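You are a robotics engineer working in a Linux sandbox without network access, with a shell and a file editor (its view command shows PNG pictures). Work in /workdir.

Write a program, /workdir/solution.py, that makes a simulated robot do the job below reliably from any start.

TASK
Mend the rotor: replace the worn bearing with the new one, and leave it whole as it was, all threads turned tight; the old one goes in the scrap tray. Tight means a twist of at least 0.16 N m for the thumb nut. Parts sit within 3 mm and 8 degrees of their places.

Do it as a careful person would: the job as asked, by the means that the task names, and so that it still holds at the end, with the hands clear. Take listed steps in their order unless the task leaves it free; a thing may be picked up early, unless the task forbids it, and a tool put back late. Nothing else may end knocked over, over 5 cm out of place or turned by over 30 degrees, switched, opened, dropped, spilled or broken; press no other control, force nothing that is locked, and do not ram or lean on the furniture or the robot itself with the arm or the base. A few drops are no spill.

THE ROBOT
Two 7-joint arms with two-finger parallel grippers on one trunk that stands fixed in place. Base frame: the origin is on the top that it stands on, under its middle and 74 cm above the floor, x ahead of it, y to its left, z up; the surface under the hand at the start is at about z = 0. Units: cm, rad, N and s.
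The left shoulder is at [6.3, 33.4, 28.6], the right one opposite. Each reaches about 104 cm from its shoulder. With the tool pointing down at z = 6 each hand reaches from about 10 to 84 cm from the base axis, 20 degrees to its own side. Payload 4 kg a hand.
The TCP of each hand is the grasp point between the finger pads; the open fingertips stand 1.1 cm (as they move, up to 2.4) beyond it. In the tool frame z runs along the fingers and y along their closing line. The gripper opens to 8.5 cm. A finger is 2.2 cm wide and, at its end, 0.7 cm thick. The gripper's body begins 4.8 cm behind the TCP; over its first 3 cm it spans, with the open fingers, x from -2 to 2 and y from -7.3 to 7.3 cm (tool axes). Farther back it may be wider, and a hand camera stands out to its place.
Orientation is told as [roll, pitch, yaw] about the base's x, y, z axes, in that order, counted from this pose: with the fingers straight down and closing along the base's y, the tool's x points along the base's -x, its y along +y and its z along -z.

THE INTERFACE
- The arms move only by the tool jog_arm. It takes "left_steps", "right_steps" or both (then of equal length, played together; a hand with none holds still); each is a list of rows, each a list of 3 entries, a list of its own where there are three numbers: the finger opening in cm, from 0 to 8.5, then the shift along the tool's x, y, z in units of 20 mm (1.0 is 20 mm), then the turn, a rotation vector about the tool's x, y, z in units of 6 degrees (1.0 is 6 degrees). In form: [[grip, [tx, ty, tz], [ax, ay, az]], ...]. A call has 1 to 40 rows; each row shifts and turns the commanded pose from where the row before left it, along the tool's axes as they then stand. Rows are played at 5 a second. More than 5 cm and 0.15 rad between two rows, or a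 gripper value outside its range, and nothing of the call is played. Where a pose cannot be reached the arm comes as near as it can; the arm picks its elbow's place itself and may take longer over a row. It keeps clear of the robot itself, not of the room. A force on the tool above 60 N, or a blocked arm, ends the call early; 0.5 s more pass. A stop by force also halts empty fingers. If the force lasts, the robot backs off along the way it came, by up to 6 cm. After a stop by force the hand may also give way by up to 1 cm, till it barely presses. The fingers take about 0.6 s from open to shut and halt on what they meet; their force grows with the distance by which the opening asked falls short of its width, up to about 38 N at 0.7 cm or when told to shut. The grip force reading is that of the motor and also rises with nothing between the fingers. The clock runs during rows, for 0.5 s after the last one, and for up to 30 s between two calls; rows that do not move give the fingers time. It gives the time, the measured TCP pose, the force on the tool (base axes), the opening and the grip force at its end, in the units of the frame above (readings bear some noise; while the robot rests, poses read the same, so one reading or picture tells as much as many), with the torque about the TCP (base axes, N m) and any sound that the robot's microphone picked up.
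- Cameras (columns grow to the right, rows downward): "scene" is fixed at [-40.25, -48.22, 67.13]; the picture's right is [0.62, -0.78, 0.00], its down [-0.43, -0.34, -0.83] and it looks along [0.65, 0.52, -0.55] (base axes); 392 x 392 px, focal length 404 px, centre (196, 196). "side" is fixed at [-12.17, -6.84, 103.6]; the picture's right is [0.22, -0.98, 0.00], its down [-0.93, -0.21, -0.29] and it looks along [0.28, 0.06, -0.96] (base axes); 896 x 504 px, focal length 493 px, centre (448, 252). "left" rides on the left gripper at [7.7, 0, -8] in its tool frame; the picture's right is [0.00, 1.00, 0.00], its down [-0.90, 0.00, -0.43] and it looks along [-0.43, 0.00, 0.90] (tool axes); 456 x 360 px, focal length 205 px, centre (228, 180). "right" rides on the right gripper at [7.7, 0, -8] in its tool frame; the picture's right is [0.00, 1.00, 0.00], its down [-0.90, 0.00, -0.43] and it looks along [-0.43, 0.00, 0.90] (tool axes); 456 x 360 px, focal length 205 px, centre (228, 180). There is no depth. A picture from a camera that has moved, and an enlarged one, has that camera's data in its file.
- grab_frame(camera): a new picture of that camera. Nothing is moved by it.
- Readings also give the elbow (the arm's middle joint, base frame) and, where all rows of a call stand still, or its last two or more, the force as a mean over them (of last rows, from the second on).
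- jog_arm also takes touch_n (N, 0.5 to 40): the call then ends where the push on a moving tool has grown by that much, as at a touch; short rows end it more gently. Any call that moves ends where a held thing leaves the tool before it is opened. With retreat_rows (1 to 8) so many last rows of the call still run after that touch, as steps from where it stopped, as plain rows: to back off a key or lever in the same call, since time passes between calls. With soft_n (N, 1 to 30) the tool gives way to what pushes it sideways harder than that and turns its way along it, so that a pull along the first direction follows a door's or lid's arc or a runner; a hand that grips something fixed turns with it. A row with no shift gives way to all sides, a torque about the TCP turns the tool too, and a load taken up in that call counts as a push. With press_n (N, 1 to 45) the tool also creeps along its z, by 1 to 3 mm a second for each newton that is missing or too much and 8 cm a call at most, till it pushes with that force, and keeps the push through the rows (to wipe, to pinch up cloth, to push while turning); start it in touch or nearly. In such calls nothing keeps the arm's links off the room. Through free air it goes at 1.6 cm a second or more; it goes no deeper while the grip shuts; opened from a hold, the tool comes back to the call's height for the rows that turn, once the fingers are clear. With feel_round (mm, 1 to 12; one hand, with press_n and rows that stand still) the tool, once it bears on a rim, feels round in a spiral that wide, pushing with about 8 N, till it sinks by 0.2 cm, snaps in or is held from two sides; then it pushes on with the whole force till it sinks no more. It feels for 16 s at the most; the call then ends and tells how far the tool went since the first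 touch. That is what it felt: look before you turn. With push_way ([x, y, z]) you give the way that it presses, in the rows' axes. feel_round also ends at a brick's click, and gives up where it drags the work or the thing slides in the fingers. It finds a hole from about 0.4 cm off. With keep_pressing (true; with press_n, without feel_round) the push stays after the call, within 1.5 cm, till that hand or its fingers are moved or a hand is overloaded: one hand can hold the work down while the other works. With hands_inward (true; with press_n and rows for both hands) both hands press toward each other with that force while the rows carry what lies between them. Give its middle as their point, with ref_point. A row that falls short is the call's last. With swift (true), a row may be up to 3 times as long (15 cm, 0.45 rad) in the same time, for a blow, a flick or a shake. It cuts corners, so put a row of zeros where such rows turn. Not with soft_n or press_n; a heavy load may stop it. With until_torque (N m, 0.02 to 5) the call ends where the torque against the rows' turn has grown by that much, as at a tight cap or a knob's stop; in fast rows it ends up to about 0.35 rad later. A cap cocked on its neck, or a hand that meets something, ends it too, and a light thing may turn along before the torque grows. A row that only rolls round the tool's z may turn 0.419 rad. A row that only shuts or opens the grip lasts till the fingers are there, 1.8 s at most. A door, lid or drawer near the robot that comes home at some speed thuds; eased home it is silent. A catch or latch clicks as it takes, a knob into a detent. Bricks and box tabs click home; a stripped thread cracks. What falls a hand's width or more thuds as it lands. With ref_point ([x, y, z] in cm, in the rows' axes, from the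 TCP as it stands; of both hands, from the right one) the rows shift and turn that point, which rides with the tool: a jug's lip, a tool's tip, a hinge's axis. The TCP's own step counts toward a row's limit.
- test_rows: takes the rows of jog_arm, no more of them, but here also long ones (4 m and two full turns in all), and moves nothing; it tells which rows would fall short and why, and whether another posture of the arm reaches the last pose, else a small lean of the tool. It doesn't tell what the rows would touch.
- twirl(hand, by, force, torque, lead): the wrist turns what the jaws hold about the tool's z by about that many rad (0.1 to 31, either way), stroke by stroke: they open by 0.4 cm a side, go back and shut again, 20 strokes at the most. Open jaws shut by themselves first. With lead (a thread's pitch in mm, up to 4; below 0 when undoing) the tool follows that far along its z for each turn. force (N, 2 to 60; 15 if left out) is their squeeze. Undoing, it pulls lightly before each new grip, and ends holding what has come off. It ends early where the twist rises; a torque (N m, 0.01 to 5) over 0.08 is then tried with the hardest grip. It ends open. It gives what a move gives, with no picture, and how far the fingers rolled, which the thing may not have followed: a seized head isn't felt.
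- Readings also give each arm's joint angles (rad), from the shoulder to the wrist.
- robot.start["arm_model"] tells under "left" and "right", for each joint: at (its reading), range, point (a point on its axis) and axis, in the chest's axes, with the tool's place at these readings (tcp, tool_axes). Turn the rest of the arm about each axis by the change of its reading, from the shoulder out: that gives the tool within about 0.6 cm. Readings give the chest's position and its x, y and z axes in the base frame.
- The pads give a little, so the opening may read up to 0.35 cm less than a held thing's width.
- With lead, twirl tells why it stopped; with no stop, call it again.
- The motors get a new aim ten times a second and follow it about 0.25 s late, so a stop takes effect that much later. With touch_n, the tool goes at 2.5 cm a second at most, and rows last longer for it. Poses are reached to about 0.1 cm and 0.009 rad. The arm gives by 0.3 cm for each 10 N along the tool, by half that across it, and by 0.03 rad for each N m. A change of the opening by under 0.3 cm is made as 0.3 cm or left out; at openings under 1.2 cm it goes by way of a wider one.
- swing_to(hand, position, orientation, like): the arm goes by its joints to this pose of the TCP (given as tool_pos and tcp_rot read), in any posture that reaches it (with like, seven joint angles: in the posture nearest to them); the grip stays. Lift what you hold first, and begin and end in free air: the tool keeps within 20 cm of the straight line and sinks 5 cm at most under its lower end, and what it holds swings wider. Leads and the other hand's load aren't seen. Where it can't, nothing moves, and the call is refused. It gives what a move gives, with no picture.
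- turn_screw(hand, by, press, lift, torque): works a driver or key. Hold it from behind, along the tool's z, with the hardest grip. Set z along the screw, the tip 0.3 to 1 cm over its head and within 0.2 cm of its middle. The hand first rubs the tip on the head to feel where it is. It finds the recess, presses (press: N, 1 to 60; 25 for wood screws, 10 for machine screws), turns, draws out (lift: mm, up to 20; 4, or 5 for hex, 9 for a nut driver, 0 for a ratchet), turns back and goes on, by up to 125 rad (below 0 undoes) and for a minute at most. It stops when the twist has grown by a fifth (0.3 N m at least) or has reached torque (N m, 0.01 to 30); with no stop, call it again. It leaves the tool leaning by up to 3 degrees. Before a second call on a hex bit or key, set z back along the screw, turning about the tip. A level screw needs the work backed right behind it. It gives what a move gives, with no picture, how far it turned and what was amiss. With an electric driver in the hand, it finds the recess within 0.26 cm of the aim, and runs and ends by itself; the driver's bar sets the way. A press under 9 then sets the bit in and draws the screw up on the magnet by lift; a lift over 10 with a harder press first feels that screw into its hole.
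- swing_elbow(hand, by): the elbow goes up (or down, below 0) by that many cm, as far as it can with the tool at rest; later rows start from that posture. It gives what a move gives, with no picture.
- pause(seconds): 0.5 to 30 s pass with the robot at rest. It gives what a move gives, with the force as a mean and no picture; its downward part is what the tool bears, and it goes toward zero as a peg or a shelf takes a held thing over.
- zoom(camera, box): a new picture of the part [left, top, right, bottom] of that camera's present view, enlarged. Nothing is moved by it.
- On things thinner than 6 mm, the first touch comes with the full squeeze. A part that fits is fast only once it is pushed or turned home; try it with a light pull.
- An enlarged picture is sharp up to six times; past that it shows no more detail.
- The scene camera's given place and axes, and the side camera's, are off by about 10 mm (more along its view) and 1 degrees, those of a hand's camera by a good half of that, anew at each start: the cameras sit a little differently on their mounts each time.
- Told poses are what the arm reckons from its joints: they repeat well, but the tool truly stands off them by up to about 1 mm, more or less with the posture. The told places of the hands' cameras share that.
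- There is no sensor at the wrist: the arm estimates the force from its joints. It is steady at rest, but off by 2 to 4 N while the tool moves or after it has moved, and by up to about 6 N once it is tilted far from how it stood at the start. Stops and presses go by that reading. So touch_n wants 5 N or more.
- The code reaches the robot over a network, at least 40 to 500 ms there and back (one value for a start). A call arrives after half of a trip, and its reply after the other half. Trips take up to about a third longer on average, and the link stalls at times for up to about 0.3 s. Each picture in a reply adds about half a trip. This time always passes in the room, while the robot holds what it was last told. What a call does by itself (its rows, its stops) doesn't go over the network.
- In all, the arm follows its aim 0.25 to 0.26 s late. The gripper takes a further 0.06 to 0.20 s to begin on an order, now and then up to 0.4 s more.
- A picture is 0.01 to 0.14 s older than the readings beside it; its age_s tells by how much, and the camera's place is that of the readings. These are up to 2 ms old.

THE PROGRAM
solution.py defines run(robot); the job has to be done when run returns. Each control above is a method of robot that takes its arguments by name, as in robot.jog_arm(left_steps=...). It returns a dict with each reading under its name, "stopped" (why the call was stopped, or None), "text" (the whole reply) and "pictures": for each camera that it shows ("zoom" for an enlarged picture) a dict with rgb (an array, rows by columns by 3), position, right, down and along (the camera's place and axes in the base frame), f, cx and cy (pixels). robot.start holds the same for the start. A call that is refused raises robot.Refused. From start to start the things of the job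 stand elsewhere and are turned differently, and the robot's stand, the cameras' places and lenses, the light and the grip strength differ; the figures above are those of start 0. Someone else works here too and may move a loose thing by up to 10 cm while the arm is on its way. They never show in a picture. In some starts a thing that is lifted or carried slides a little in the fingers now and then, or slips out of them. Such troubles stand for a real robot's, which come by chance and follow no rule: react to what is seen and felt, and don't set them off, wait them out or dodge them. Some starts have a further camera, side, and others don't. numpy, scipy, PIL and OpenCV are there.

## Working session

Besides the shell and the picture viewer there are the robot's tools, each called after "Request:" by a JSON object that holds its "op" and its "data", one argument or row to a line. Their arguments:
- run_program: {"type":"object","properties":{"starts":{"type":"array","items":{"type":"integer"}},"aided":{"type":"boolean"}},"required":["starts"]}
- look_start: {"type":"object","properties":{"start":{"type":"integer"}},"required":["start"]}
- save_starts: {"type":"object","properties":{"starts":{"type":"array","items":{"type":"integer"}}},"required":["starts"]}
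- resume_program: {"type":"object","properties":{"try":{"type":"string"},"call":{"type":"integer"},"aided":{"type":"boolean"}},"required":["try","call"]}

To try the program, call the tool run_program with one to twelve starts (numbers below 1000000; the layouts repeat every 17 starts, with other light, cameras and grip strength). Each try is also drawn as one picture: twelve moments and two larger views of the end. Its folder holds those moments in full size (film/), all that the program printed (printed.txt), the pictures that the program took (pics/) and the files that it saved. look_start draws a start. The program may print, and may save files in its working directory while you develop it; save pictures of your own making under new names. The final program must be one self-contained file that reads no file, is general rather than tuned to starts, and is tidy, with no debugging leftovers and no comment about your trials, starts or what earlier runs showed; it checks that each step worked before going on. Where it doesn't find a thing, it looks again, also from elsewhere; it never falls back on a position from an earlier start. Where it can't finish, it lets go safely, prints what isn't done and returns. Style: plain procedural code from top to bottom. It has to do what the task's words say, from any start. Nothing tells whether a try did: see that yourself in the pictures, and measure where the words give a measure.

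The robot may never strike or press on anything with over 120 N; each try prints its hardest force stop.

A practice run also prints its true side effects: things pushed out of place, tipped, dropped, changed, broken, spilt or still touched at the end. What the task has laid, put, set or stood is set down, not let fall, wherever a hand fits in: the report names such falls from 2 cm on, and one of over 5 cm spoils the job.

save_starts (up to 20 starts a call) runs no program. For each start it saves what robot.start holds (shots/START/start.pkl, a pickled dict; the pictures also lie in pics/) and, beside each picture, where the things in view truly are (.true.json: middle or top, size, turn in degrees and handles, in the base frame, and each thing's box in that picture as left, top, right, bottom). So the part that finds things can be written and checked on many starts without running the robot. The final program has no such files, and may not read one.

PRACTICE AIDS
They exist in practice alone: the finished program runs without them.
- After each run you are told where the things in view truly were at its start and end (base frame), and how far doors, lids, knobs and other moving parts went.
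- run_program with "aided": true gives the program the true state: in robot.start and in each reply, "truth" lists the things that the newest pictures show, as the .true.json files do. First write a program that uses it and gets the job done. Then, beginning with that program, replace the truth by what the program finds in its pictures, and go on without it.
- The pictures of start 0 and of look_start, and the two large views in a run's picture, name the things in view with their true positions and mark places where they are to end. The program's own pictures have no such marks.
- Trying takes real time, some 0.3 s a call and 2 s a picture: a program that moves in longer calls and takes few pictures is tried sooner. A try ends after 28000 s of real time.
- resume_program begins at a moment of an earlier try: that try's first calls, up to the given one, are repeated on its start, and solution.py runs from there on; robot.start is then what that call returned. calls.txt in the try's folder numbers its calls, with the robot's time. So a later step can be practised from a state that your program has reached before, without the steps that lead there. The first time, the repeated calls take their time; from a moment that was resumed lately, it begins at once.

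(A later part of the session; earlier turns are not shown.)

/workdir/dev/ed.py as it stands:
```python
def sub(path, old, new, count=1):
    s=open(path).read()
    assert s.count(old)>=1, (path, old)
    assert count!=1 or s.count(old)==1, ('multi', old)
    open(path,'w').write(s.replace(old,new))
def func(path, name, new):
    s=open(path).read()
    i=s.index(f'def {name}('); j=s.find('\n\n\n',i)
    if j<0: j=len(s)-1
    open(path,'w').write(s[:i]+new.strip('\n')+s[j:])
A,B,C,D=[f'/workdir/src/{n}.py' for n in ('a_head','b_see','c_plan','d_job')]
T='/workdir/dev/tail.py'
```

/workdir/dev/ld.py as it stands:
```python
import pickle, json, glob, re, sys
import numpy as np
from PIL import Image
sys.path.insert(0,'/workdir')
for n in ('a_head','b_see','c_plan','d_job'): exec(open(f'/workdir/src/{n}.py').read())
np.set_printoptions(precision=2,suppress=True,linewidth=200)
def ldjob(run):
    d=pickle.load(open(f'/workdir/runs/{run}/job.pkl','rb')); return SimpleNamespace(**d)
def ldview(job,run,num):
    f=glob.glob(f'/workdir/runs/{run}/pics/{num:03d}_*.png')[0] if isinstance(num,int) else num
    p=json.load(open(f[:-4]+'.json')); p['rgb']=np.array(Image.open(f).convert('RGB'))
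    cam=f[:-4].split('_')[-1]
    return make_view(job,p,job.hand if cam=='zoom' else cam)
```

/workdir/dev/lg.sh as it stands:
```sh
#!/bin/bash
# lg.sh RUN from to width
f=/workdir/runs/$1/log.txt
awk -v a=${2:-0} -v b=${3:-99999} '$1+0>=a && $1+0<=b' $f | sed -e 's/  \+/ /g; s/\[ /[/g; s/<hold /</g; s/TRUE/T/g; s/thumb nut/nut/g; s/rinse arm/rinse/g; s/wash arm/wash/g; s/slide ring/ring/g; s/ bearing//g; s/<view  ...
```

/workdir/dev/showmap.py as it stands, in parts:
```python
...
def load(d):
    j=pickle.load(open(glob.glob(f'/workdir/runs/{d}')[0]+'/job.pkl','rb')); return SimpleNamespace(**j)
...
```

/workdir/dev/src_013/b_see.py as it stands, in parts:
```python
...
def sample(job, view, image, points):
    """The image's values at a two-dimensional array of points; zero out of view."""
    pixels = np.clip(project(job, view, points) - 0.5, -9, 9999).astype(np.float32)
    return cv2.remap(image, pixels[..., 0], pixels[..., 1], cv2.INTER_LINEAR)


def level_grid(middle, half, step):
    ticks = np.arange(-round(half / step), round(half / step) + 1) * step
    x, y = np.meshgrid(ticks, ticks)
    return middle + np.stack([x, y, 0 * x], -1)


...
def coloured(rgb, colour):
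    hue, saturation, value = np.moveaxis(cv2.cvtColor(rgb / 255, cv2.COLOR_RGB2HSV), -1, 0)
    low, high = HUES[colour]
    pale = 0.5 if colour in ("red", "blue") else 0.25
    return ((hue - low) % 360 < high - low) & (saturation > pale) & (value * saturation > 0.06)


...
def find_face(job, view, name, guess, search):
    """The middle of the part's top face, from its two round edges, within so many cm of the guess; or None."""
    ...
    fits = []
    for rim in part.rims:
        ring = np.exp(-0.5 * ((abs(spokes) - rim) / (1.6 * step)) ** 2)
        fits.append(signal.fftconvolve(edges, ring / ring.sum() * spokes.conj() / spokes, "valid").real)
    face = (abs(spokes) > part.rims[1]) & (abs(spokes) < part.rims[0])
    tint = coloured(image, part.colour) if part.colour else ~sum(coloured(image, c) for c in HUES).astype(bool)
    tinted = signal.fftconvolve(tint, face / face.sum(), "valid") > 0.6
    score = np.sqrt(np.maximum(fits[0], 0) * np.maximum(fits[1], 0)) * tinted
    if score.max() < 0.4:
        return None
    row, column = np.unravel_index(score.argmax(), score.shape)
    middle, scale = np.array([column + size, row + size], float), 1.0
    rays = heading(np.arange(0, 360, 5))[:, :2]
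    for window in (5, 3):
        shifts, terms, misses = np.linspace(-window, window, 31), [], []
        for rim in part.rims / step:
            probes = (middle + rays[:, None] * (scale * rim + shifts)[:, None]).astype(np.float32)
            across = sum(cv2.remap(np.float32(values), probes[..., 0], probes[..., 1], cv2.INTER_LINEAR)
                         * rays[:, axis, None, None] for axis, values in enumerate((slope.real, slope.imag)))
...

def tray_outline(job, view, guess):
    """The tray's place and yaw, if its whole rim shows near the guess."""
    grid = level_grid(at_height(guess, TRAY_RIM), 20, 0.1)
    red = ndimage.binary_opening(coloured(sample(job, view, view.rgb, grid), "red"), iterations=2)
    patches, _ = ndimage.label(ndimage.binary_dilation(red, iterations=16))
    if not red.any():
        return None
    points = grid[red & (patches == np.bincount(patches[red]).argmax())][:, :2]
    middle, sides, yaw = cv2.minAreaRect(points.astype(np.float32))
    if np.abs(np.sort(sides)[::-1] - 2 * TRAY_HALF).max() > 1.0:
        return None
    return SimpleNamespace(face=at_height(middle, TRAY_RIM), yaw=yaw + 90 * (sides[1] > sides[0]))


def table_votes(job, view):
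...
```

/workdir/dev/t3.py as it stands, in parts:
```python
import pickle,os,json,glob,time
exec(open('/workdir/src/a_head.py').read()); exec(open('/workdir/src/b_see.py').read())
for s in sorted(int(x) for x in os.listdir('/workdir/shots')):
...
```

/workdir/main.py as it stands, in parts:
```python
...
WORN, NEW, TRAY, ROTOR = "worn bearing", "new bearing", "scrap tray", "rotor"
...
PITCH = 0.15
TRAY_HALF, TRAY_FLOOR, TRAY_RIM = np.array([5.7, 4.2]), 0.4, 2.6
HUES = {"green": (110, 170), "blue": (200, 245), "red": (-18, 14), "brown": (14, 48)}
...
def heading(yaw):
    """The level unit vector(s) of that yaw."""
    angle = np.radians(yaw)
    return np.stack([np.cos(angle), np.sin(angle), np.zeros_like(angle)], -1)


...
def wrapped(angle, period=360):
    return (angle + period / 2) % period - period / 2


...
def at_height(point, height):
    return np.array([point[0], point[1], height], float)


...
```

View /tmp/a.png

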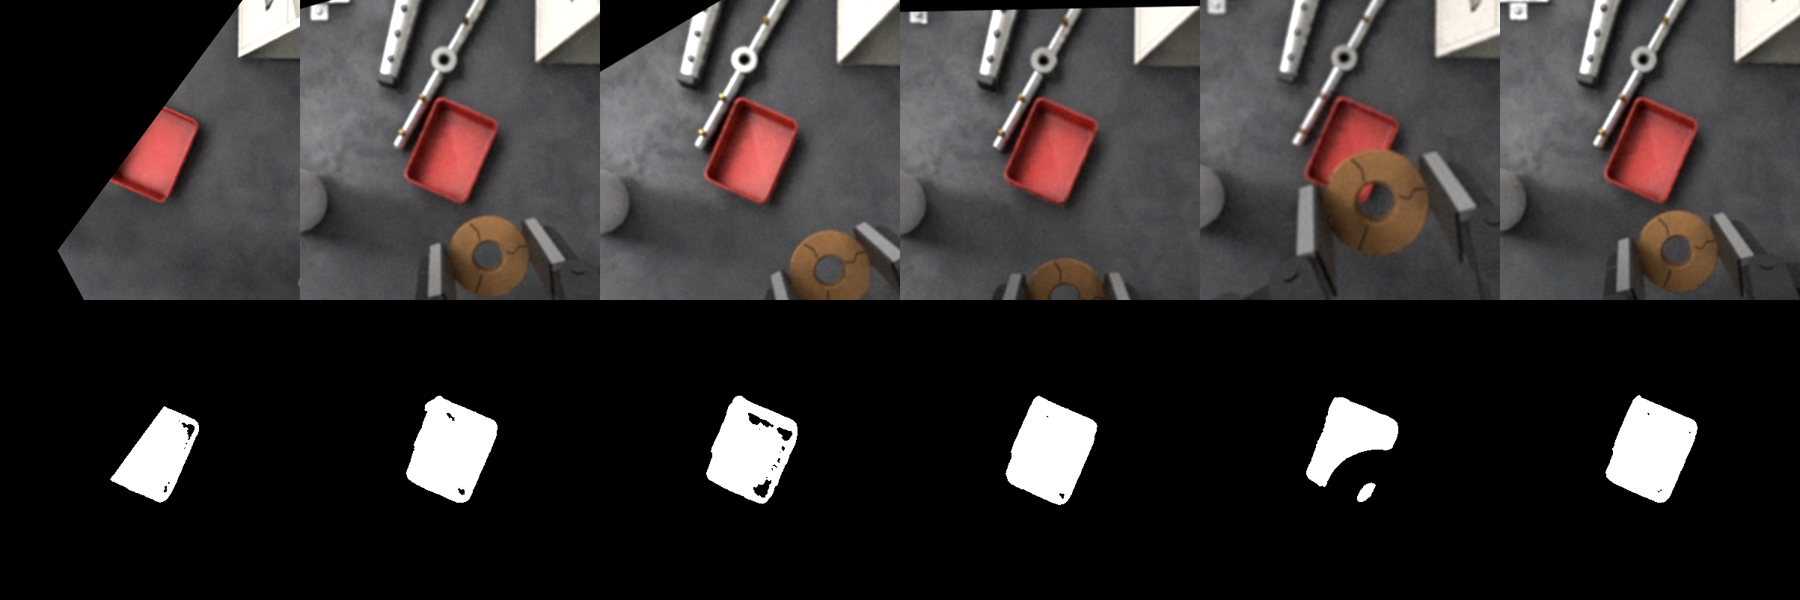

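```bash
cd /workdir; python3 - <<'E'
import glob,json,os,collections
for s in sorted(int(x) for x in os.listdir('shots')):
    T={}
    for f in glob.glob(f'shots/{s}/pics/*.true.json'):
        for t in json.load(open(f))['things']: T[t['name']]=t
    if s==0: print(T['scrap tray']); print(list(T))
    print(s,[ (n[:5],T[n].get('size'),T[n].get('yaw') if n=='scrap tray' else '') for n in ('scrap tray','new bearing','wash arm','rinse arm','spacer','slide ring','thumb nut') if n in T])
E
```

```text
{'name': 'scrap tray', 'top': [24.9, 25.9, 0.4], 'size': [11.4, 8.4], 'yaw': -76.0}
['new bearing', 'wash arm', 'spacer', 'slide ring', 'rinse arm', 'thumb nut', 'worn bearing', 'scrap tray', 'leaflet', 'lid', 'soda crystals tub']
0 [('scrap', [11.4, 8.4], -76.0), ('new b', [4.2, 4.2, 1.2], ''), ('wash ', [31.6, 4.8, 2.6], ''), ('rinse', [27.0, 3.4, 2.5], ''), ('space', [2.7, 2.7, 2.0], ''), ('slide', [4.0, 4.0, 0.8], ''), ('thumb', [3.4, 3.4, 1.7], '')]
1 [('scrap', [11.4, 8.4], -64.0), ('new b', [4.2, 4.2, 1.2], ''), ('wash ', [31.6, 4.8, 2.6], ''), ('rinse', [27.0, 3.4, 2.5], ''), ('slide', [4.0, 4.0, 0.8], ''), ('thumb', [3.4, 3.4, 1.7], '')]
2 [('scrap', [12.0, 9.0, 2.5], -106.0), ('new b', [4.2, 4.2, 1.2], ''), ('wash ', [31.6, 4.8, 2.6], ''), ('rinse', [27.0, 3.4, 2.5], ''), ('space', [2.7, 2.7, 2.0], ''), ('slide', [4.0, 4.0, 0.8], ''), ('thumb', [3.4, 3.4, 1.7], '')]
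3 [('scrap', [11.4, 8.4], 177.0), ('new b', [4.2, 4.2, 1.2], ''), ('wash ', [31.6, 4.8, 2.6], ''), ('rinse', [27.0, 3.4, 2.5], ''), ('space', [2.7, 2.7, 2.0], ''), ('slide', [4.0, 4.0, 0.8], ''), ('thumb', [3.4, 3.4, 1.7], '')]
4 [('scrap', [12.0, 9.0, 2.5], -79.0), ('new b', [4.2, 4.2, 1.2], ''), ('wash ', [31.6, 4.8, 2.6], ''), ('rinse', [27.0, 3.4, 2.5], ''), ('space', [2.7, 2.7, 2.0], ''), ('slide', [4.0, 4.0, 0.8], ''), ('thumb', [3.4, 3.4, 1.7], '')]
5 [('scrap', [11.4, 8.4], -58.0), ('new b', [4.2, 4.2, 1.2], ''), ('wash ', [31.6, 4.8, 2.6], ''), ('rinse', [27.0, 3.4, 2.5], ''), ('slide', [4.0, 4.0, 0.8], ''), ('thumb', [3.4, 3.4, 1.7], '')]
6 [('scrap', [11.4, 8.4], 101.0), ('new b', [4.2, 4.2, 1.2], ''), ('wash ', [31.6, 4.8, 2.6], ''), ('rinse', [27.0, 3.4, 2.5], ''), ('slide', [4.0, 4.0, 0.8], ''), ('thumb', [3.4, 3.4, 1.7], '')]
7 [('scrap', [12.0, 9.0, 2.5], -127.0), ('new b', [4.2, 4.2, 1.2], ''), ('wash ', [31.6, 4.8, 2.6], ''), ('rinse', [27.0, 3.4, 2.5], ''), ('space', [2.7, 2.7, 2.0], ''), ('slide', [4.0, 4.0, 0.8], ''), ('thumb', [3.4, 3.4, 1.7], '')]
8 [('scrap', [12.0, 9.0, 2.5], -95.0), ('new b', [4.2, 4.2, 1.2], ''), ('wash ', [31.6, 4.8, 2.6], ''), ('rinse', [27.0, 3.4, 2.5], ''), ('slide', [4.0, 4.0, 0.8], ''), ('thumb', [3.4, 3.4, 1.7], '')]
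9 [('scrap', [11.4, 8.4], 83.0), ('new b', [4.2, 4.2, 1.2], ''), ('wash ', [31.6, 4.8, 2.6], ''), ('rinse', [27.0, 3.4, 2.5], ''), ('slide', [4.0, 4.0, 0.8], ''), ('thumb', [3.4, 3.4, 1.7], '')]
10 [('scrap', [12.0, 9.0, 2.5], -128.0), ('new b', [4.2, 4.2, 1.2], ''), ('wash ', [31.6, 4.8, 2.6], ''), ('rinse', [27.0, 3.4, 2.5], ''), ('slide', [4.0, 4.0, 0.8], ''), ('thumb', [3.4, 3.4, 1.7], '')]
11 [('scrap', [12.0, 9.0, 2.5], -124.0), ('new b', [4.2, 4.2, 1.2], ''), ('wash ', [31.6, 4.8, 2.6], ''), ('rinse', [27.0, 3.4, 2.5], ''), ('space', [2.7, 2.7, 2.0], ''), ('slide', [4.0, 4.0, 0.8], ''), ('thumb', [3.4, 3.4, 1.7], '')]
12 [('scrap', [12.0, 9.0, 2.5], -149.0), ('new b', [4.2, 4.2, 1.2], ''), ('wash ', [31.6, 4.8, 2.6], ''), ('rinse', [27.0, 3.4, 2.5], ''), ('space', [2.7, 2.7, 2.0], ''), ('slide', [4.0, 4.0, 0.8], ''), ('thumb', [3.4, 3.4, 1.7], '')]
13 [('scrap', [12.0, 9.0, 2.5], -66.0), ('new b', [4.2, 4.2, 1.2], ''), ('wash ', [31.6, 4.8, 2.6], ''), ('rinse', [27.0, 3.4, 2.5], ''), ('space', [2.7, 2.7, 2.0], ''), ('slide', [4.0, 4.0, 0.8], ''), ('thumb', [3.4, 3.4, 1.7], '')]
14 [('scrap', [12.0, 9.0, 2.5], -68.0), ('new b', [4.2, 4.2, 1.2], ''), ('wash ', [31.6, 4.8, 2.6], ''), ('rinse', [27.0, 3.4, 2.5], ''), ('slide', [4.0, 4.0, 0.8], ''), ('thumb', [3.4, 3.4, 1.7], '')]
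15 [('scrap', [12.0, 9.0, 2.5], -90.0), ('new b', [4.2, 4.2, 1.2], ''), ('wash ', [31.6, 4.8, 2.6], ''), ('rinse', [27.0, 3.4, 2.5], ''), ('space', [2.7, 2.7, 2.0], ''), ('slide', [4.0, 4.0, 0.8], ''), ('thumb', [3.4, 3.4, 1.7], '')]
16 [('scrap', [11.4, 8.4], 85.0), ('new b', [4.2, 4.2, 1.2], ''), ('wash ', [31.6, 4.8, 2.6], ''), ('rinse', [27.0, 3.4, 2.5], ''), ('slide', [4.0, 4.0, 0.8], ''), ('thumb', [3.4, 3.4, 1.7], '')]
17 [('scrap', [12.0, 9.0, 2.5], -76.0), ('new b', [4.2, 4.2, 1.2], ''), ('wash ', [31.6, 4.8, 2.6], ''), ('rinse', [27.0, 3.4, 2.5], ''), ('space', [2.7, 2.7, 2.0], ''), ('slide', [4.0, 4.0, 0.8], ''), ('thumb', [3.4, 3.4, 1.7], '')]
18 [('scrap', [11.4, 8.4], -64.0), ('new b', [4.2, 4.2, 1.2], ''), ('wash ', [31.6, 4.8, 2.6], ''), ('rinse', [27.0, 3.4, 2.5], ''), ('space', [2.7, 2.7, 2.0], ''), ('slide', [4.0, 4.0, 0.8], ''), ('thumb', [3.4, 3.4, 1.7], '')]
19 [('scrap', [12.0, 9.0, 2.5], -106.0), ('new b', [4.2, 4.2, 1.2], ''), ('wash ', [31.6, 4.8, 2.6], ''), ('rinse', [27.0, 3.4, 2.5], ''), ('space', [2.7, 2.7, 2.0], ''), ('slide', [4.0, 4.0, 0.8], ''), ('thumb', [3.4, 3.4, 1.7], '')]
20 [('scrap', [11.4, 8.4], 177.0), ('new b', [4.2, 4.2, 1.2], ''), ('wash ', [31.6, 4.8, 2.6], ''), ('rinse', [27.0, 3.4, 2.5], ''), ('space', [2.7, 2.7, 2.0], ''), ('slide', [4.0, 4.0, 0.8], ''), ('thumb', [3.4, 3.4, 1.7], '')]
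21 [('scrap', [12.0, 9.0, 2.5], -79.0), ('new b', [4.2, 4.2, 1.2], ''), ('wash ', [31.6, 4.8, 2.6], ''), ('rinse', [27.0, 3.4, 2.5], ''), ('slide', [4.0, 4.0, 0.8], ''), ('thumb', [3.4, 3.4, 1.7], '')]
22 [('scrap', [12.0, 9.0, 2.5], -58.0), ('new b', [4.2, 4.2, 1.2], ''), ('wash ', [31.6, 4.8, 2.6], ''), ('rinse', [27.0, 3.4, 2.5], ''), ('slide', [4.0, 4.0, 0.8], ''), ('thumb', [3.4, 3.4, 1.7], '')]
23 [('scrap', [11.4, 8.4], 101.0), ('new b', [4.2, 4.2, 1.2], ''), ('wash ', [31.6, 4.8, 2.6], ''), ('rinse', [27.0, 3.4, 2.5], ''), ('space', [2.7, 2.7, 2.0], ''), ('slide', [4.0, 4.0, 0.8], ''), ('thumb', [3.4, 3.4, 1.7], '')]
24 [('scrap', [12.0, 9.0, 2.5], -127.0), ('new b', [4.2, 4.2, 1.2], ''), ('wash ', [31.6, 4.8, 2.6], ''), ('rinse', [27.0, 3.4, 2.5], ''), ('space', [2.7, 2.7, 2.0], ''), ('slide', [4.0, 4.0, 0.8], ''), ('thumb', [3.4, 3.4, 1.7], '')]
25 [('scrap', [11.4, 8.4], -95.0), ('new b', [4.2, 4.2, 1.2], ''), ('wash ', [31.6, 4.8, 2.6], ''), ('rinse', [27.0, 3.4, 2.5], ''), ('slide', [4.0, 4.0, 0.8], ''), ('thumb', [3.4, 3.4, 1.7], '')]
26 [('scrap', [11.4, 8.4], 83.0), ('new b', [4.2, 4.2, 1.2], ''), ('wash ', [31.6, 4.8, 2.6], ''), ('rinse', [27.0, 3.4, 2.5], ''), ('space', [2.7, 2.7, 2.0], ''), ('slide', [4.0, 4.0, 0.8], ''), ('thumb', [3.4, 3.4, 1.7], '')]
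27 [('scrap', [12.0, 9.0, 2.5], -128.0), ('new b', [4.2, 4.2, 1.2], ''), ('wash ', [31.6, 4.8, 2.6], ''), ('rinse', [27.0, 3.4, 2.5], ''), ('slide', [4.0, 4.0, 0.8], ''), ('thumb', [3.4, 3.4, 1.7], '')]
28 [('scrap', [11.4, 8.4], -124.0), ('new b', [4.2, 4.2, 1.2], ''), ('wash ', [31.6, 4.8, 2.6], ''), ('rinse', [27.0, 3.4, 2.5], ''), ('space', [2.7, 2.7, 2.0], ''), ('slide', [4.0, 4.0, 0.8], ''), ('thumb', [3.4, 3.4, 1.7], '')]
29 [('scrap', [12.0, 9.0, 2.5], -149.0), ('new b', [4.2, 4.2, 1.2], ''), ('wash ', [31.6, 4.8, 2.6], ''), ('rinse', [27.0, 3.4, 2.5], ''), ('space', [2.7, 2.7, 2.0], ''), ('slide', [4.0, 4.0, 0.8], ''), ('thumb', [3.4, 3.4, 1.7], '')]
30 [('scrap', [12.0, 9.0, 2.5], -66.0), ('new b', [4.2, 4.2, 1.2], ''), ('wash ', [31.6, 4.8, 2.6], ''), ('rinse', [27.0, 3.4, 2.5], ''), ('space', [2.7, 2.7, 2.0], ''), ('slide', [4.0, 4.0, 0.8], ''), ('thumb', [3.4, 3.4, 1.7], '')]
31 [('scrap', [12.0, 9.0, 2.5], -68.0), ('new b', [4.2, 4.2, 1.2], ''), ('wash ', [31.6, 4.8, 2.6], ''), ('rinse', [27.0, 3.4, 2.5], ''), ('space', [2.7, 2.7, 2.0], ''), ('slide', [4.0, 4.0, 0.8], ''), ('thumb', [3.4, 3.4, 1.7], '')]
32 [('scrap', [12.0, 9.0, 2.5], -90.0), ('new b', [4.2, 4.2, 1.2], ''), ('wash ', [31.6, 4.8, 2.6], ''), ('rinse', [27.0, 3.4, 2.5], ''), ('slide', [4.0, 4.0, 0.8], ''), ('thumb', [3.4, 3.4, 1.7], '')]
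33 [('scrap', [11.4, 8.4], 85.0), ('new b', [4.2, 4.2, 1.2], ''), ('wash ', [31.6, 4.8, 2.6], ''), ('rinse', [27.0, 3.4, 2.5], ''), ('space', [2.7, 2.7, 2.0], ''), ('slide', [4.0, 4.0, 0.8], ''), ('thumb', [3.4, 3.4, 1.7], '')]
37 [('scrap', [11.4, 8.4], 177.0), ('new b', [4.2, 4.2, 1.2], ''), ('wash ', [31.6, 4.8, 2.6], ''), ('rinse', [27.0, 3.4, 2.5], ''), ('slide', [4.0, 4.0, 0.8], ''), ('thumb', [3.4, 3.4, 1.7], '')]
40 [('scrap', [11.4, 8.4], 101.0), ('new b', [4.2, 4.2, 1.2], ''), ('wash ', [31.6, 4.8, 2.6], ''), ('rinse', [27.0, 3.4, 2.5], ''), ('space', [2.7, 2.7, 2.0], ''), ('slide', [4.0, 4.0, 0.8], ''), ('thumb', [3.4, 3.4, 1.7], '')]
46 [('scrap', [12.0, 9.0, 2.5], -149.0), ('new b', [4.2, 4.2, 1.2], ''), ('wash ', [31.6, 4.8, 2.6], ''), ('rinse', [27.0, 3.4, 2.5], ''), ('slide', [4.0, 4.0, 0.8], ''), ('thumb', [3.4, 3.4, 1.7], '')]
```

```bash
cd /workdir; for r in runs/014_*; do grep -E "find_face.*-> None" $r/log.txt | sed -e 's/  */ /g' | sed -e "s|^|$r |" | cut -c1-190; done; dev/lg.sh 014_start0 0 9999 200 | grep -B3 -A3 "centre_over_spindle.*False"
```

```text
runs/014_start0  521.3 #330 find_face(<view left>, wash arm, [ 9.79 -5.02 19.29], 1.00) -> None TRUE [9.8, -4.8, 18.0] yaw -90.0 tilt 1
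runs/014_start0  634.3 #404 find_face(<view left>, rinse arm, [ 21.72 -21.07 2. ], 1.50) -> None TRUE [27.1, -13.5, 1.3] yaw -88.0 tilt 0
runs/014_start12  609.0 #368 find_face(<view right>, worn bearing, [6.59 8.09 1.2 ], 13) -> None TRUE [3.3, 17.8, 4.1] yaw -135.0 tilt 0
runs/014_start12  618.7 #374 find_face(<view right>, worn bearing, [6.59 8.09 1.2 ], 13) -> None TRUE [3.3, 17.8, 4.1] yaw -135.0 tilt 0
runs/014_start12  623.9 #379 find_face(<view right>, worn bearing, [ 3.51 19.14 1.2 ], 13) -> None TRUE [3.3, 17.8, 4.1] yaw -135.0 tilt 0
runs/014_start3  620.2 #411 find_face(<view left>, wash arm, [ 10.65 -24.77 18.98], 1.00) -> None TRUE [10.6, -24.8, 16.7] yaw -45.0 tilt 18
runs/014_start3  647.1 #435 find_face(<view left>, wash arm, [ 10.54 -24.95 19.13], 1.00) -> None TRUE [10.5, -24.9, 16.8] yaw -45.0 tilt 17
runs/014_start3  672.9 #459 find_face(<view left>, wash arm, [ 10.45 -24.86 19.13], 1.00) -> None TRUE [10.3, -24.7, 16.7] yaw -45.0 tilt 22
runs/014_start3  700.0 #483 find_face(<view left>, wash arm, [ 10.4 -24.94 19.06], 1.00) -> None TRUE [10.5, -25.0, 17.4] yaw -45.0 tilt 6
runs/014_start3  727.1 #507 find_face(<view left>, wash arm, [ 10.6 -24.87 18.97], 1.00) -> None TRUE [10.7, -24.9, 17.5] yaw -44.0 tilt 2
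runs/014_start3  755.8 #531 find_face(<view left>, wash arm, [ 10.52 -24.96 18.96], 1.00) -> None TRUE [10.6, -25.0, 17.5] yaw -44.0 tilt 2
runs/014_start4  472.9 #323 find_face(<view left>, new bearing, [ 4.92 -15.31 1.2 ], 1.50) -> None TRUE [0.1, -17.9, 0.6] yaw -53.0 tilt 0
runs/014_start7  29.4 #29 find_face(<view right>, thumb nut, [ 9.79 4.97 13.9 ], 1.00) -> None TRUE [9.8, 5.0, 13.1] yaw -90.0 tilt 0
 515.5 #326 choose_hold(wash, <place [9.78 -4.99 7.3 ] 89.0>, [rotor]) -> <wash t0 a-3.8 s180> 
 521.3 #329 approach(<wash t0 a-3.8 s180>, [9.78 -4.99 7.3 ], [269.], [rotor], 99) -> 269.00 q=[1.54 0.38 0.08 1.77 -0.03 0.99 0.14]
 521.3 #330 find_face(wash, [9.79 -5.02 19.29], 1.00) T [9.8, -4.8, 18.0] yaw -90.0 tilt 1
 521.3 #330 centre_over_spindle([269.]) -> False p=[9.73 -8.82 19.49] F=[2. -0.6 -1.8] M=[0.03 0.36 0.13] w=3.32 g=37.7 T [9.8, -4.8, 18.0] yaw -90.0 tilt 1
 521.3 #330 end mount -> False 
 521.3 #330 lay_aside()
 526.4 #333 approach(<wash t0 a-3.8 s180>, [17.78 7.01 2.6 ], [315.], [wash], 3.30) -> 315.00 q=[1.25 0.48 0.2 2.24 -0.22 0.43 -0.08]
```

```bash
cd /workdir; cat > dev/mkds.py <<'E'
exec(open('/workdir/dev/ld.py').read())
import os
def nums(s): return np.array([float(x) for x in re.findall(r'-?\d+\.?\d*(?:e-?\d+)?',s)])
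def dataset(runs):
    out=[]
    for run in runs:
        if not os.path.exists(f'/workdir/runs/{run}/job.pkl'): continue
        job=ldjob(run)
        calls=[l.split() for l in open(f'/workdir/runs/{run}/calls.txt') if l[0].isdigit()]
        pics=[f for f in sorted(glob.glob(f'/workdir/runs/{run}/pics/*.png'),key=lambda f:int(f.split('/')[-1].split('_')[0])) if not f.split('/')[-1].startswith('000')]
        shots=[(int(c[0]),float(c[1])) for c in calls if c[3] in ('zoom','grab_frame')]
        if len(shots)!=len(pics): print('mismatch',run,len(shots),len(pics)); continue
        off=None
        for l in open(f'/workdir/runs/{run}/log.txt'):
            m=re.match(r'\s*([\d.]+) #(\d+)\s+(find_face|tray_outline)\(<view (\w+)>, (.*?)\[(.*?)\](?:, ([\d.]+))?\) -> (.*?) ?(TRUE (.*?) yaw (\S+) tilt (\S+))?$',l.rstrip())
            if not m: continue
            n=int(m[2])
            k=max(i for i,s in enumerate(shots) if s[0]<=n-1 + (1 if calls[0][0]=='1' else 0))
            out.append(SimpleNamespace(run=run,job=job,n=n,pic=pics[k],name=m[5].strip(', ') or TRAY,guess=nums(m[6]),search=float(m[7] or 0),got=None if m[8].startswith('None') else nums(m[8]),true=nums(m[10]) if m[10] else None,yaw=float(m[11]) if m[11] else None,tilt=m[12]))
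    return out
E
head -3 runs/014_start0/calls.txt; python3 - <<'E'
exec(open('/workdir/dev/mkds.py').read())
ds=dataset([r.split('/')[-1] for r in sorted(glob.glob('runs/014_*'))])
print(len(ds))
for d in ds[:25]: print(d.run,d.n,d.pic[-14:],d.name,d.guess,d.got,d.true)
E
```

```text
1 1.6 s jog_arm
2 6.6 s jog_arm
3 8.0 s jog_arm
345
014_start0 8 s/010_zoom.png thumb nut [10.34 -5.35 13.9 ] [10.32 -5.39 13.9 ] [ 9.8 -5.  13.1]
014_start0 14 s/017_zoom.png thumb nut [10.32 -5.39 13.9 ] [10.16 -4.42 13.9 ] [ 9.8 -5.  13.1]
014_start0 20 s/024_zoom.png thumb nut [ 9.76 -4.99 13.9 ] [ 9.81 -4.97 13.9 ] [ 9.8 -5.  13.1]
014_start0 24 s/029_zoom.png thumb nut [ 9.78 -4.98 13.9 ] [ 9.57 -5.08 13.9 ] [ 9.8 -5.  13.1]
014_start0 29 s/035_zoom.png thumb nut [ 9.78 -4.98 13.9 ] [ 9.81 -4.78 13.9 ] [ 9.8 -5.  13.1]
014_start0 35 s/042_zoom.png thumb nut [ 9.78 -4.99 13.9 ] [ 9.6 -4.9 13.9] [ 9.8 -5.  13.1]
014_start0 40 s/048_zoom.png thumb nut [ 9.77 -4.96 13.9 ] [ 9.67 -4.77 13.9 ] [ 9.8 -5.  13.1]
014_start0 47 s/057_zoom.png thumb nut [ 9.77 -4.97 13.9 ] [ 9.81 -5.03 13.9 ] [ 9.8 -5.  13.1]
014_start0 52 s/063_zoom.png thumb nut [ 9.78 -4.98 13.9 ] [ 9.79 -5.01 13.9 ] [ 9.8 -5.  13.1]
014_start0 57 s/069_left.png new bearing [  7.22 -20.12   1.2 ] [  7.51 -20.1    1.2 ] [  7.6 -20.1   0.6]
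014_start0 63 s/077_left.png scrap tray [25.45 25.75  2.6 ] None [24.9 25.9  1.3]
014_start0 67 s/081_left.png scrap tray [25.45 25.75  2.6 ] None [24.9 25.9  1.3]
014_start0 71 s/086_left.png scrap tray [25.6  25.45  2.6 ] None [24.9 25.9  1.3]
014_start0 75 s/091_left.png scrap tray [25.6  25.45  2.6 ] None [24.9 25.9  1.3]
014_start0 80 s/096_left.png scrap tray [23.46 23.35  2.6 ] [ 25.07  25.93   2.6  102.8 ] [24.9 25.9  1.3]
014_start0 279 s/322_left.png scrap tray [25.07 25.93  2.6 ] [ 24.99  26.13   2.6  102.9 ] [24.9 25.9  1.3]
014_start0 291 s/335_left.png scrap tray [25.06 26.14  1.64] [ 24.97  26.09   2.6  102.8 ] [24.9 25.9  1.3]
014_start0 291 s/335_left.png worn bearing [24.97 26.09  1.6 ] [25.06 26.21  1.6 ] [25.1 26.1  1. ]
014_start0 298 s/342_zoom.png new bearing [  7.51 -20.1    1.2 ] [  7.53 -20.14   1.2 ] [  7.6 -20.1   0.6]
014_start0 308 s/352_zoom.png new bearing [ 9.74 -4.98 18.08] [ 9.7  -4.93 18.08] [ 9.7 -5.  17.5]
014_start0 320 s/365_zoom.png wash arm [17.79  6.97  2.6 ] [17.83  6.91  2.6 ] [17.8  6.9  1.3]
014_start0 330 s/376_zoom.png wash arm [ 9.79 -5.02 19.29] None [ 9.8 -4.8 18. ]
014_start0 342 s/389_zoom.png wash arm [17.77  7.    2.6 ] [17.68  7.06  2.6 ] [17.6  7.1  1.3]
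014_start0 352 s/399_zoom.png wash arm [ 9.76 -5.   19.32] [ 9.75 -4.96 19.32] [ 9.8 -4.9 18. ]
014_start0 363 s/411_zoom.png spacer [ 15.64 -23.1    2.  ] [ 15.61 -23.14   2.  ] [ 15.7 -23.1   1. ]
```

```bash
cd /workdir; python3 - <<'E'
import sys; sys.path.insert(0,'/workdir/dev')
from ed import *
sub(A,'np.array([5.7, 4.2]), 0.4, 2.6','np.array([6.0, 4.5]), 0.4, 2.6')
func(B,'tray_outline','''
def tray_outline(job, view, guess):
    """The tray's place and yaw, if most of its rim shows near the guess."""
    grid = level_grid(at_height(guess, TRAY_RIM), 22, 0.2)
    red = coloured(sample(job, view, view.rgb, grid), "red")
    spokes, best = level_grid(np.zeros(3), 9, 0.2), (0.6, None)
    for yaw in range(0, 180, 3):
        beyond = (abs(spokes @ heading(yaw + np.array([0, 90])).T) - TRAY_HALF).max(-1)
        rim, around = (beyond > -1) & (beyond < 0), (beyond > 0) & (beyond < 1)
        fit = signal.fftconvolve(red, rim / rim.sum() - around / around.sum(), "same")
        if fit.max() > best[0]:
            best = fit.max(), SimpleNamespace(face=grid.reshape(-1, 3)[fit.argmax()], yaw=yaw)
    return best[1]
''')
E
python3 - <<'E'
exec(open('/workdir/dev/mkds.py').read())
import time
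src=open('/workdir/src/b_see.py').read().replace('    return best[1]\n','    return best\n').replace('(0.6, None)','(0.0, None)'); exec(src)
ds=dataset([r.split('/')[-1] for r in sorted(glob.glob('runs/014_*'))])
for d in ds:
    if d.name!=TRAY: continue
    v=ldview(d.job,d.run,d.pic); t=time.time(); s,p=tray_outline(d.job,v,d.guess)
    print(d.run,d.pic[-12:],'old',None if d.got is None else np.round(np.hypot(*(d.got-np.r_[d.true,0])[:2]),1),'score %.2f'%s, None if p is None else ('err %.2f yaw %.0f'%(np.hypot(*(p.face-d.true)[:2]),wrapped(p.yaw-d.yaw,180))),'%.2fs'%(time.time()-t))
E
```

```text
014_start0 077_left.png old None score 0.41 err 0.38 yaw -2 0.13s
014_start0 081_left.png old None score 0.86 err 0.16 yaw -2 0.13s
014_start0 086_left.png old None score 0.41 err 0.39 yaw 1 0.16s
014_start0 091_left.png old None score 0.86 err 0.11 yaw -2 0.11s
014_start0 096_left.png old 0.2 score 0.89 err 0.17 yaw -2 0.11s
014_start0 322_left.png old 0.2 score 0.90 err 0.29 yaw -2 0.11s
014_start0 335_left.png old 0.2 score 0.90 err 0.24 yaw -2 0.11s
014_start1 74_right.png old 0.1 score 0.88 err 0.17 yaw 1 0.11s
014_start1 05_right.png old 0.1 score 0.84 err 0.13 yaw 1 0.11s
014_start1 19_right.png old 0.1 score 0.92 err 0.09 yaw 1 0.11s
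014_start12 76_right.png old 0.2 score 0.92 err 0.25 yaw -1 0.11s
014_start13 076_left.png old 1.1 score 0.55 err 0.49 yaw 0 0.11s
014_start13 307_left.png old None score 0.79 err 0.26 yaw 0 0.11s
014_start13 311_left.png old None score 0.71 err 0.71 yaw 0 0.12s
014_start13 316_left.png old None score 0.77 err 0.30 yaw -3 0.12s
014_start13 320_left.png old None score 0.71 err 0.41 yaw -3 0.11s
014_start13 329_left.png old None score 0.82 err 0.28 yaw 0 0.11s
014_start13 333_left.png old None score 0.74 err 0.54 yaw 0 0.11s
014_start13 342_left.png old None score 0.81 err 0.36 yaw 0 0.11s
014_start13 346_left.png old None score 0.75 err 0.36 yaw 0 0.11s
014_start13 354_left.png old None score 0.83 err 0.34 yaw 0 0.11s
014_start13 358_left.png old None score 0.77 err 0.34 yaw 0 0.10s
014_start13 366_left.png old None score 0.84 err 0.24 yaw 0 0.11s
014_start13 371_left.png old None score 0.79 err 0.24 yaw -3 0.11s
014_start13 379_left.png old None score 0.79 err 0.28 yaw 0 0.11s
014_start13 383_left.png old None score 0.71 err 0.55 yaw 0 0.11s
014_start13 391_left.png old None score 0.80 err 0.40 yaw 0 0.11s
014_start13 396_left.png old None score 0.70 err 0.59 yaw 0 0.11s
014_start16 072_left.png old 0.2 score 0.89 err 0.29 yaw -1 0.11s
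014_start16 349_left.png old None score 0.85 err 0.24 yaw -1 0.11s
014_start16 353_left.png old None score 0.84 err 0.09 yaw 2 0.11s
014_start16 358_left.png old 0.1 score 0.89 err 0.14 yaw -1 0.11s
014_start16 370_left.png old 0.2 score 0.89 err 0.22 yaw -1 0.11s
014_start2 72_right.png old 0.1 score 0.89 err 0.06 yaw 1 0.10s
014_start2 16_right.png old 0.1 score 0.90 err 0.14 yaw 1 0.11s
014_start2 28_right.png old 0.2 score 0.90 err 0.11 yaw 1 0.10s
014_start3 064_left.png old 0.1 score 0.91 err 0.18 yaw 0 0.10s
014_start3 407_left.png old 0.2 score 0.82 err 0.15 yaw 0 0.11s
014_start3 420_left.png old 0.1 score 0.90 err 0.19 yaw 0 0.11s
014_start4 074_left.png old None score 0.68 err 0.23 yaw 1 0.10s
014_start4 079_left.png old None score 0.45 err 0.23 yaw 1 0.10s
014_start4 083_left.png old None score 0.47 err 0.12 yaw 1 0.11s
014_start4 088_left.png old None score 0.42 err 0.12 yaw 1 0.10s
014_start4 098_left.png old None score 0.59 err 0.11 yaw 1 0.11s
014_start4 102_left.png old 0.6 score 0.60 err 0.11 yaw 1 0.10s
014_start4 346_left.png old 0.2 score 0.90 err 0.21 yaw 1 0.10s
014_start4 359_left.png old 0.1 score 0.92 err 0.05 yaw 1 0.11s
014_start5 077_left.png old None score 0.71 err 0.33 yaw 1 0.10s
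014_start5 086_left.png old None score 0.49 err 0.25 yaw 1 0.10s
014_start5 091_left.png old None score 0.41 err 0.49 yaw 1 0.10s
014_start5 102_left.png old None score 0.50 err 0.25 yaw 1 0.10s
014_start5 107_left.png old None score 0.85 err 0.13 yaw 1 0.10s
014_start5 112_left.png old None score 0.86 err 0.13 yaw 1 0.10s
014_start5 117_left.png old 0.4 score 0.64 err 0.35 yaw 1 0.10s
014_start5 337_left.png old 0.3 score 0.86 err 0.30 yaw 1 0.10s
014_start5 349_left.png old 0.2 score 0.90 err 0.22 yaw 1 0.11s
014_start6 74_right.png old 0.1 score 0.90 err 0.21 yaw -2 0.11s
014_start6 56_right.png old None score 0.86 err 0.22 yaw 1 0.10s
014_start6 61_right.png old None score 0.81 err 0.07 yaw -2 0.13s
014_start6 66_right.png old None score 0.87 err 0.14 yaw 1 0.12s
014_start6 70_right.png old None score 0.84 err 0.19 yaw 1 0.11s
014_start6 75_right.png old None score 0.86 err 0.18 yaw 1 0.11s
014_start6 79_right.png old None score 0.83 err 0.14 yaw 1 0.11s
014_start6 88_right.png old None score 0.87 err 0.14 yaw 1 0.11s
014_start6 92_right.png old None score 0.85 err 0.14 yaw -2 0.11s
014_start6 00_right.png old None score 0.87 err 0.04 yaw 1 0.11s
014_start6 04_right.png old None score 0.82 err 0.04 yaw -2 0.11s
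014_start6 12_right.png old None score 0.86 err 0.09 yaw -2 0.11s
014_start6 17_right.png old None score 0.85 err 0.09 yaw -2 0.11s
014_start6 25_right.png old 0.1 score 0.90 err 0.25 yaw -2 0.11s
014_start6 39_right.png old 0.3 score 0.90 err 0.30 yaw -2 0.11s
014_start7 75_right.png old None score 0.65 err 1.90 yaw 1 0.11s
014_start7 79_right.png old 0.1 score 0.78 err 0.14 yaw 1 0.11s
014_start7 28_right.png old 0.0 score 0.88 err 0.07 yaw -2 0.10s
014_start7 41_right.png old 0.1 score 0.90 err 0.07 yaw 1 0.11s
014_start9 072_left.png old 0.1 score 0.90 err 0.06 yaw 1 0.10s
014_start9 333_left.png old 0.1 score 0.88 err 0.06 yaw 1 0.11s
014_start9 347_left.png old 0.2 score 0.90 err 0.28 yaw -2 0.13s
```

```bash
cd /workdir; python3 - <<'E'
exec(open('/workdir/dev/mkds.py').read())
src=open('/workdir/src/b_see.py').read().replace('    if score.max() < 0.4:\n        return None\n','    k=score.argmax(); job.dbg=(score.max(),fits[0].flat[k],fits[1].flat[k],fits[0].max(),fits[1].max()); job.img=image\n'); exec(src)
ds=dataset([r.split('/')[-1] for r in sorted(glob.glob('runs/014_*'))])
import collections
R=collections.defaultdict(list); ims=[]
for d in ds:
    if d.name==TRAY: continue
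    v=ldview(d.job,d.run,d.pic); p=find_face(d.job,v,d.name,d.guess,d.search)
    kind='hand' if d.guess[2]>15 else 'wide' if d.search>2 else 'near'
    e=np.hypot(*(p-d.true)[:2])
    R[d.name,kind].append((d.job.dbg[0],e))
    if d.job.dbg[0]<0.55 or e>0.25:
        print(d.run,d.pic[-13:],d.name,kind,np.array(d.job.dbg),'err %.2f'%e,'tilt',d.tilt)
        ims.append(cv2.resize(np.clip(d.job.img*1.3,0,255),(225,225)))
for k,v in sorted(R.items()): v=np.array(v); print(k,len(v),'score min/med',v[:,0].min().round(2),np.median(v[:,0]).round(2),'err med/max',np.median(v[:,1]).round(2),v[:,1].max().round(2))
while len(ims)%8: ims.append(ims[0]*0)
Image.fromarray(np.vstack([np.hstack(ims[i:i+8]) for i in range(0,len(ims),8)]).astype(np.uint8)).save('/tmp/a.png')
E
```

```text
014_start0 /376_zoom.png wash arm hand [0.39 0.29 0.54 0.37 0.59] err 0.14 tilt 1
014_start0 /399_zoom.png wash arm hand [0.42 0.32 0.54 0.37 0.64] err 0.07 tilt 1
014_start0 /454_zoom.png rinse arm near [0.05 0.04 0.07 0.14 0.11] err 10.51 tilt 0
014_start1 /346_zoom.png wash arm near [0.5  0.66 0.38 0.68 0.38] err 0.06 tilt 0
014_start12 416_right.png worn bearing wide [0.39 0.32 0.46 0.81 0.87] err 0.78 tilt 0
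014_start12 422_right.png worn bearing wide [0.33 0.36 0.31 0.82 0.86] err 1.09 tilt 0
014_start12 427_right.png worn bearing wide [0.36 0.4  0.32 0.85 0.94] err 0.81 tilt 0
014_start12 431_right.png worn bearing wide [0.6  0.44 0.83 0.84 0.86] err 0.39 tilt 0
014_start3 /449_zoom.png wash arm near [0.54 0.58 0.51 0.58 0.51] err 0.16 tilt 0
014_start3 /460_zoom.png wash arm hand [0.21 0.15 0.28 0.25 0.39] err 0.29 tilt 18
014_start3 /473_zoom.png wash arm near [0.55 0.57 0.53 0.57 0.53] err 0.19 tilt 0
014_start3 /485_zoom.png wash arm hand [0.21 0.15 0.29 0.27 0.32] err 0.24 tilt 17
014_start3 /509_zoom.png wash arm hand [0.2  0.15 0.27 0.26 0.33] err 0.41 tilt 22
014_start3 /534_zoom.png wash arm hand [0.25 0.26 0.24 0.28 0.31] err 0.33 tilt 6
014_start3 /548_zoom.png wash arm near [0.53 0.57 0.49 0.57 0.49] err 0.14 tilt 0
014_start3 /559_zoom.png wash arm hand [0.32 0.25 0.39 0.3  0.46] err 0.18 tilt 2
014_start3 /572_zoom.png wash arm near [0.54 0.58 0.5  0.58 0.5 ] err 0.19 tilt 0
014_start3 /584_zoom.png wash arm hand [0.33 0.25 0.44 0.31 0.49] err 0.12 tilt 2
014_start4 /366_zoom.png new bearing near [ 0.   -0.09  0.06  0.12  0.1 ] err 3.41 tilt 0
014_start5 /392_zoom.png wash arm hand [0.5  0.41 0.6  0.44 0.61] err 0.27 tilt 1
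014_start5 /412_zoom.png spacer hand [0.5  0.59 0.42 0.67 0.42] err 0.09 tilt 0
014_start5 /431_zoom.png slide ring hand [0.54 0.68 0.43 0.7  0.45] err 0.15 tilt 0
('new bearing', 'hand') 10 score min/med 0.65 0.73 err med/max 0.07 0.19
('new bearing', 'near') 11 score min/med 0.0 0.82 err med/max 0.1 3.41
('new bearing', 'wide') 13 score min/med 0.87 0.93 err med/max 0.1 0.16
('rinse arm', 'hand') 9 score min/med 0.59 0.63 err med/max 0.06 0.17
('rinse arm', 'near') 10 score min/med 0.05 0.71 err med/max 0.09 10.51
('rinse arm', 'wide') 1 score min/med 0.7 0.7 err med/max 0.2 0.2
('slide ring', 'hand') 9 score min/med 0.54 0.64 err med/max 0.1 0.17
('slide ring', 'near') 9 score min/med 0.72 0.82 err med/max 0.09 0.2
('spacer', 'hand') 9 score min/med 0.5 0.61 err med/max 0.14 0.2
('spacer', 'near') 9 score min/med 0.59 0.8 err med/max 0.08 0.13
('thumb nut', 'hand') 10 score min/med 0.67 0.71 err med/max 0.06 0.16
('thumb nut', 'near') 121 score min/med 0.69 0.8 err med/max 0.07 0.21
('wash arm', 'hand') 16 score min/med 0.2 0.46 err med/max 0.13 0.41
('wash arm', 'near') 16 score min/med 0.5 0.68 err med/max 0.11 0.21
('worn bearing', 'wide') 14 score min/med 0.33 0.81 err med/max 0.13 1.09
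```

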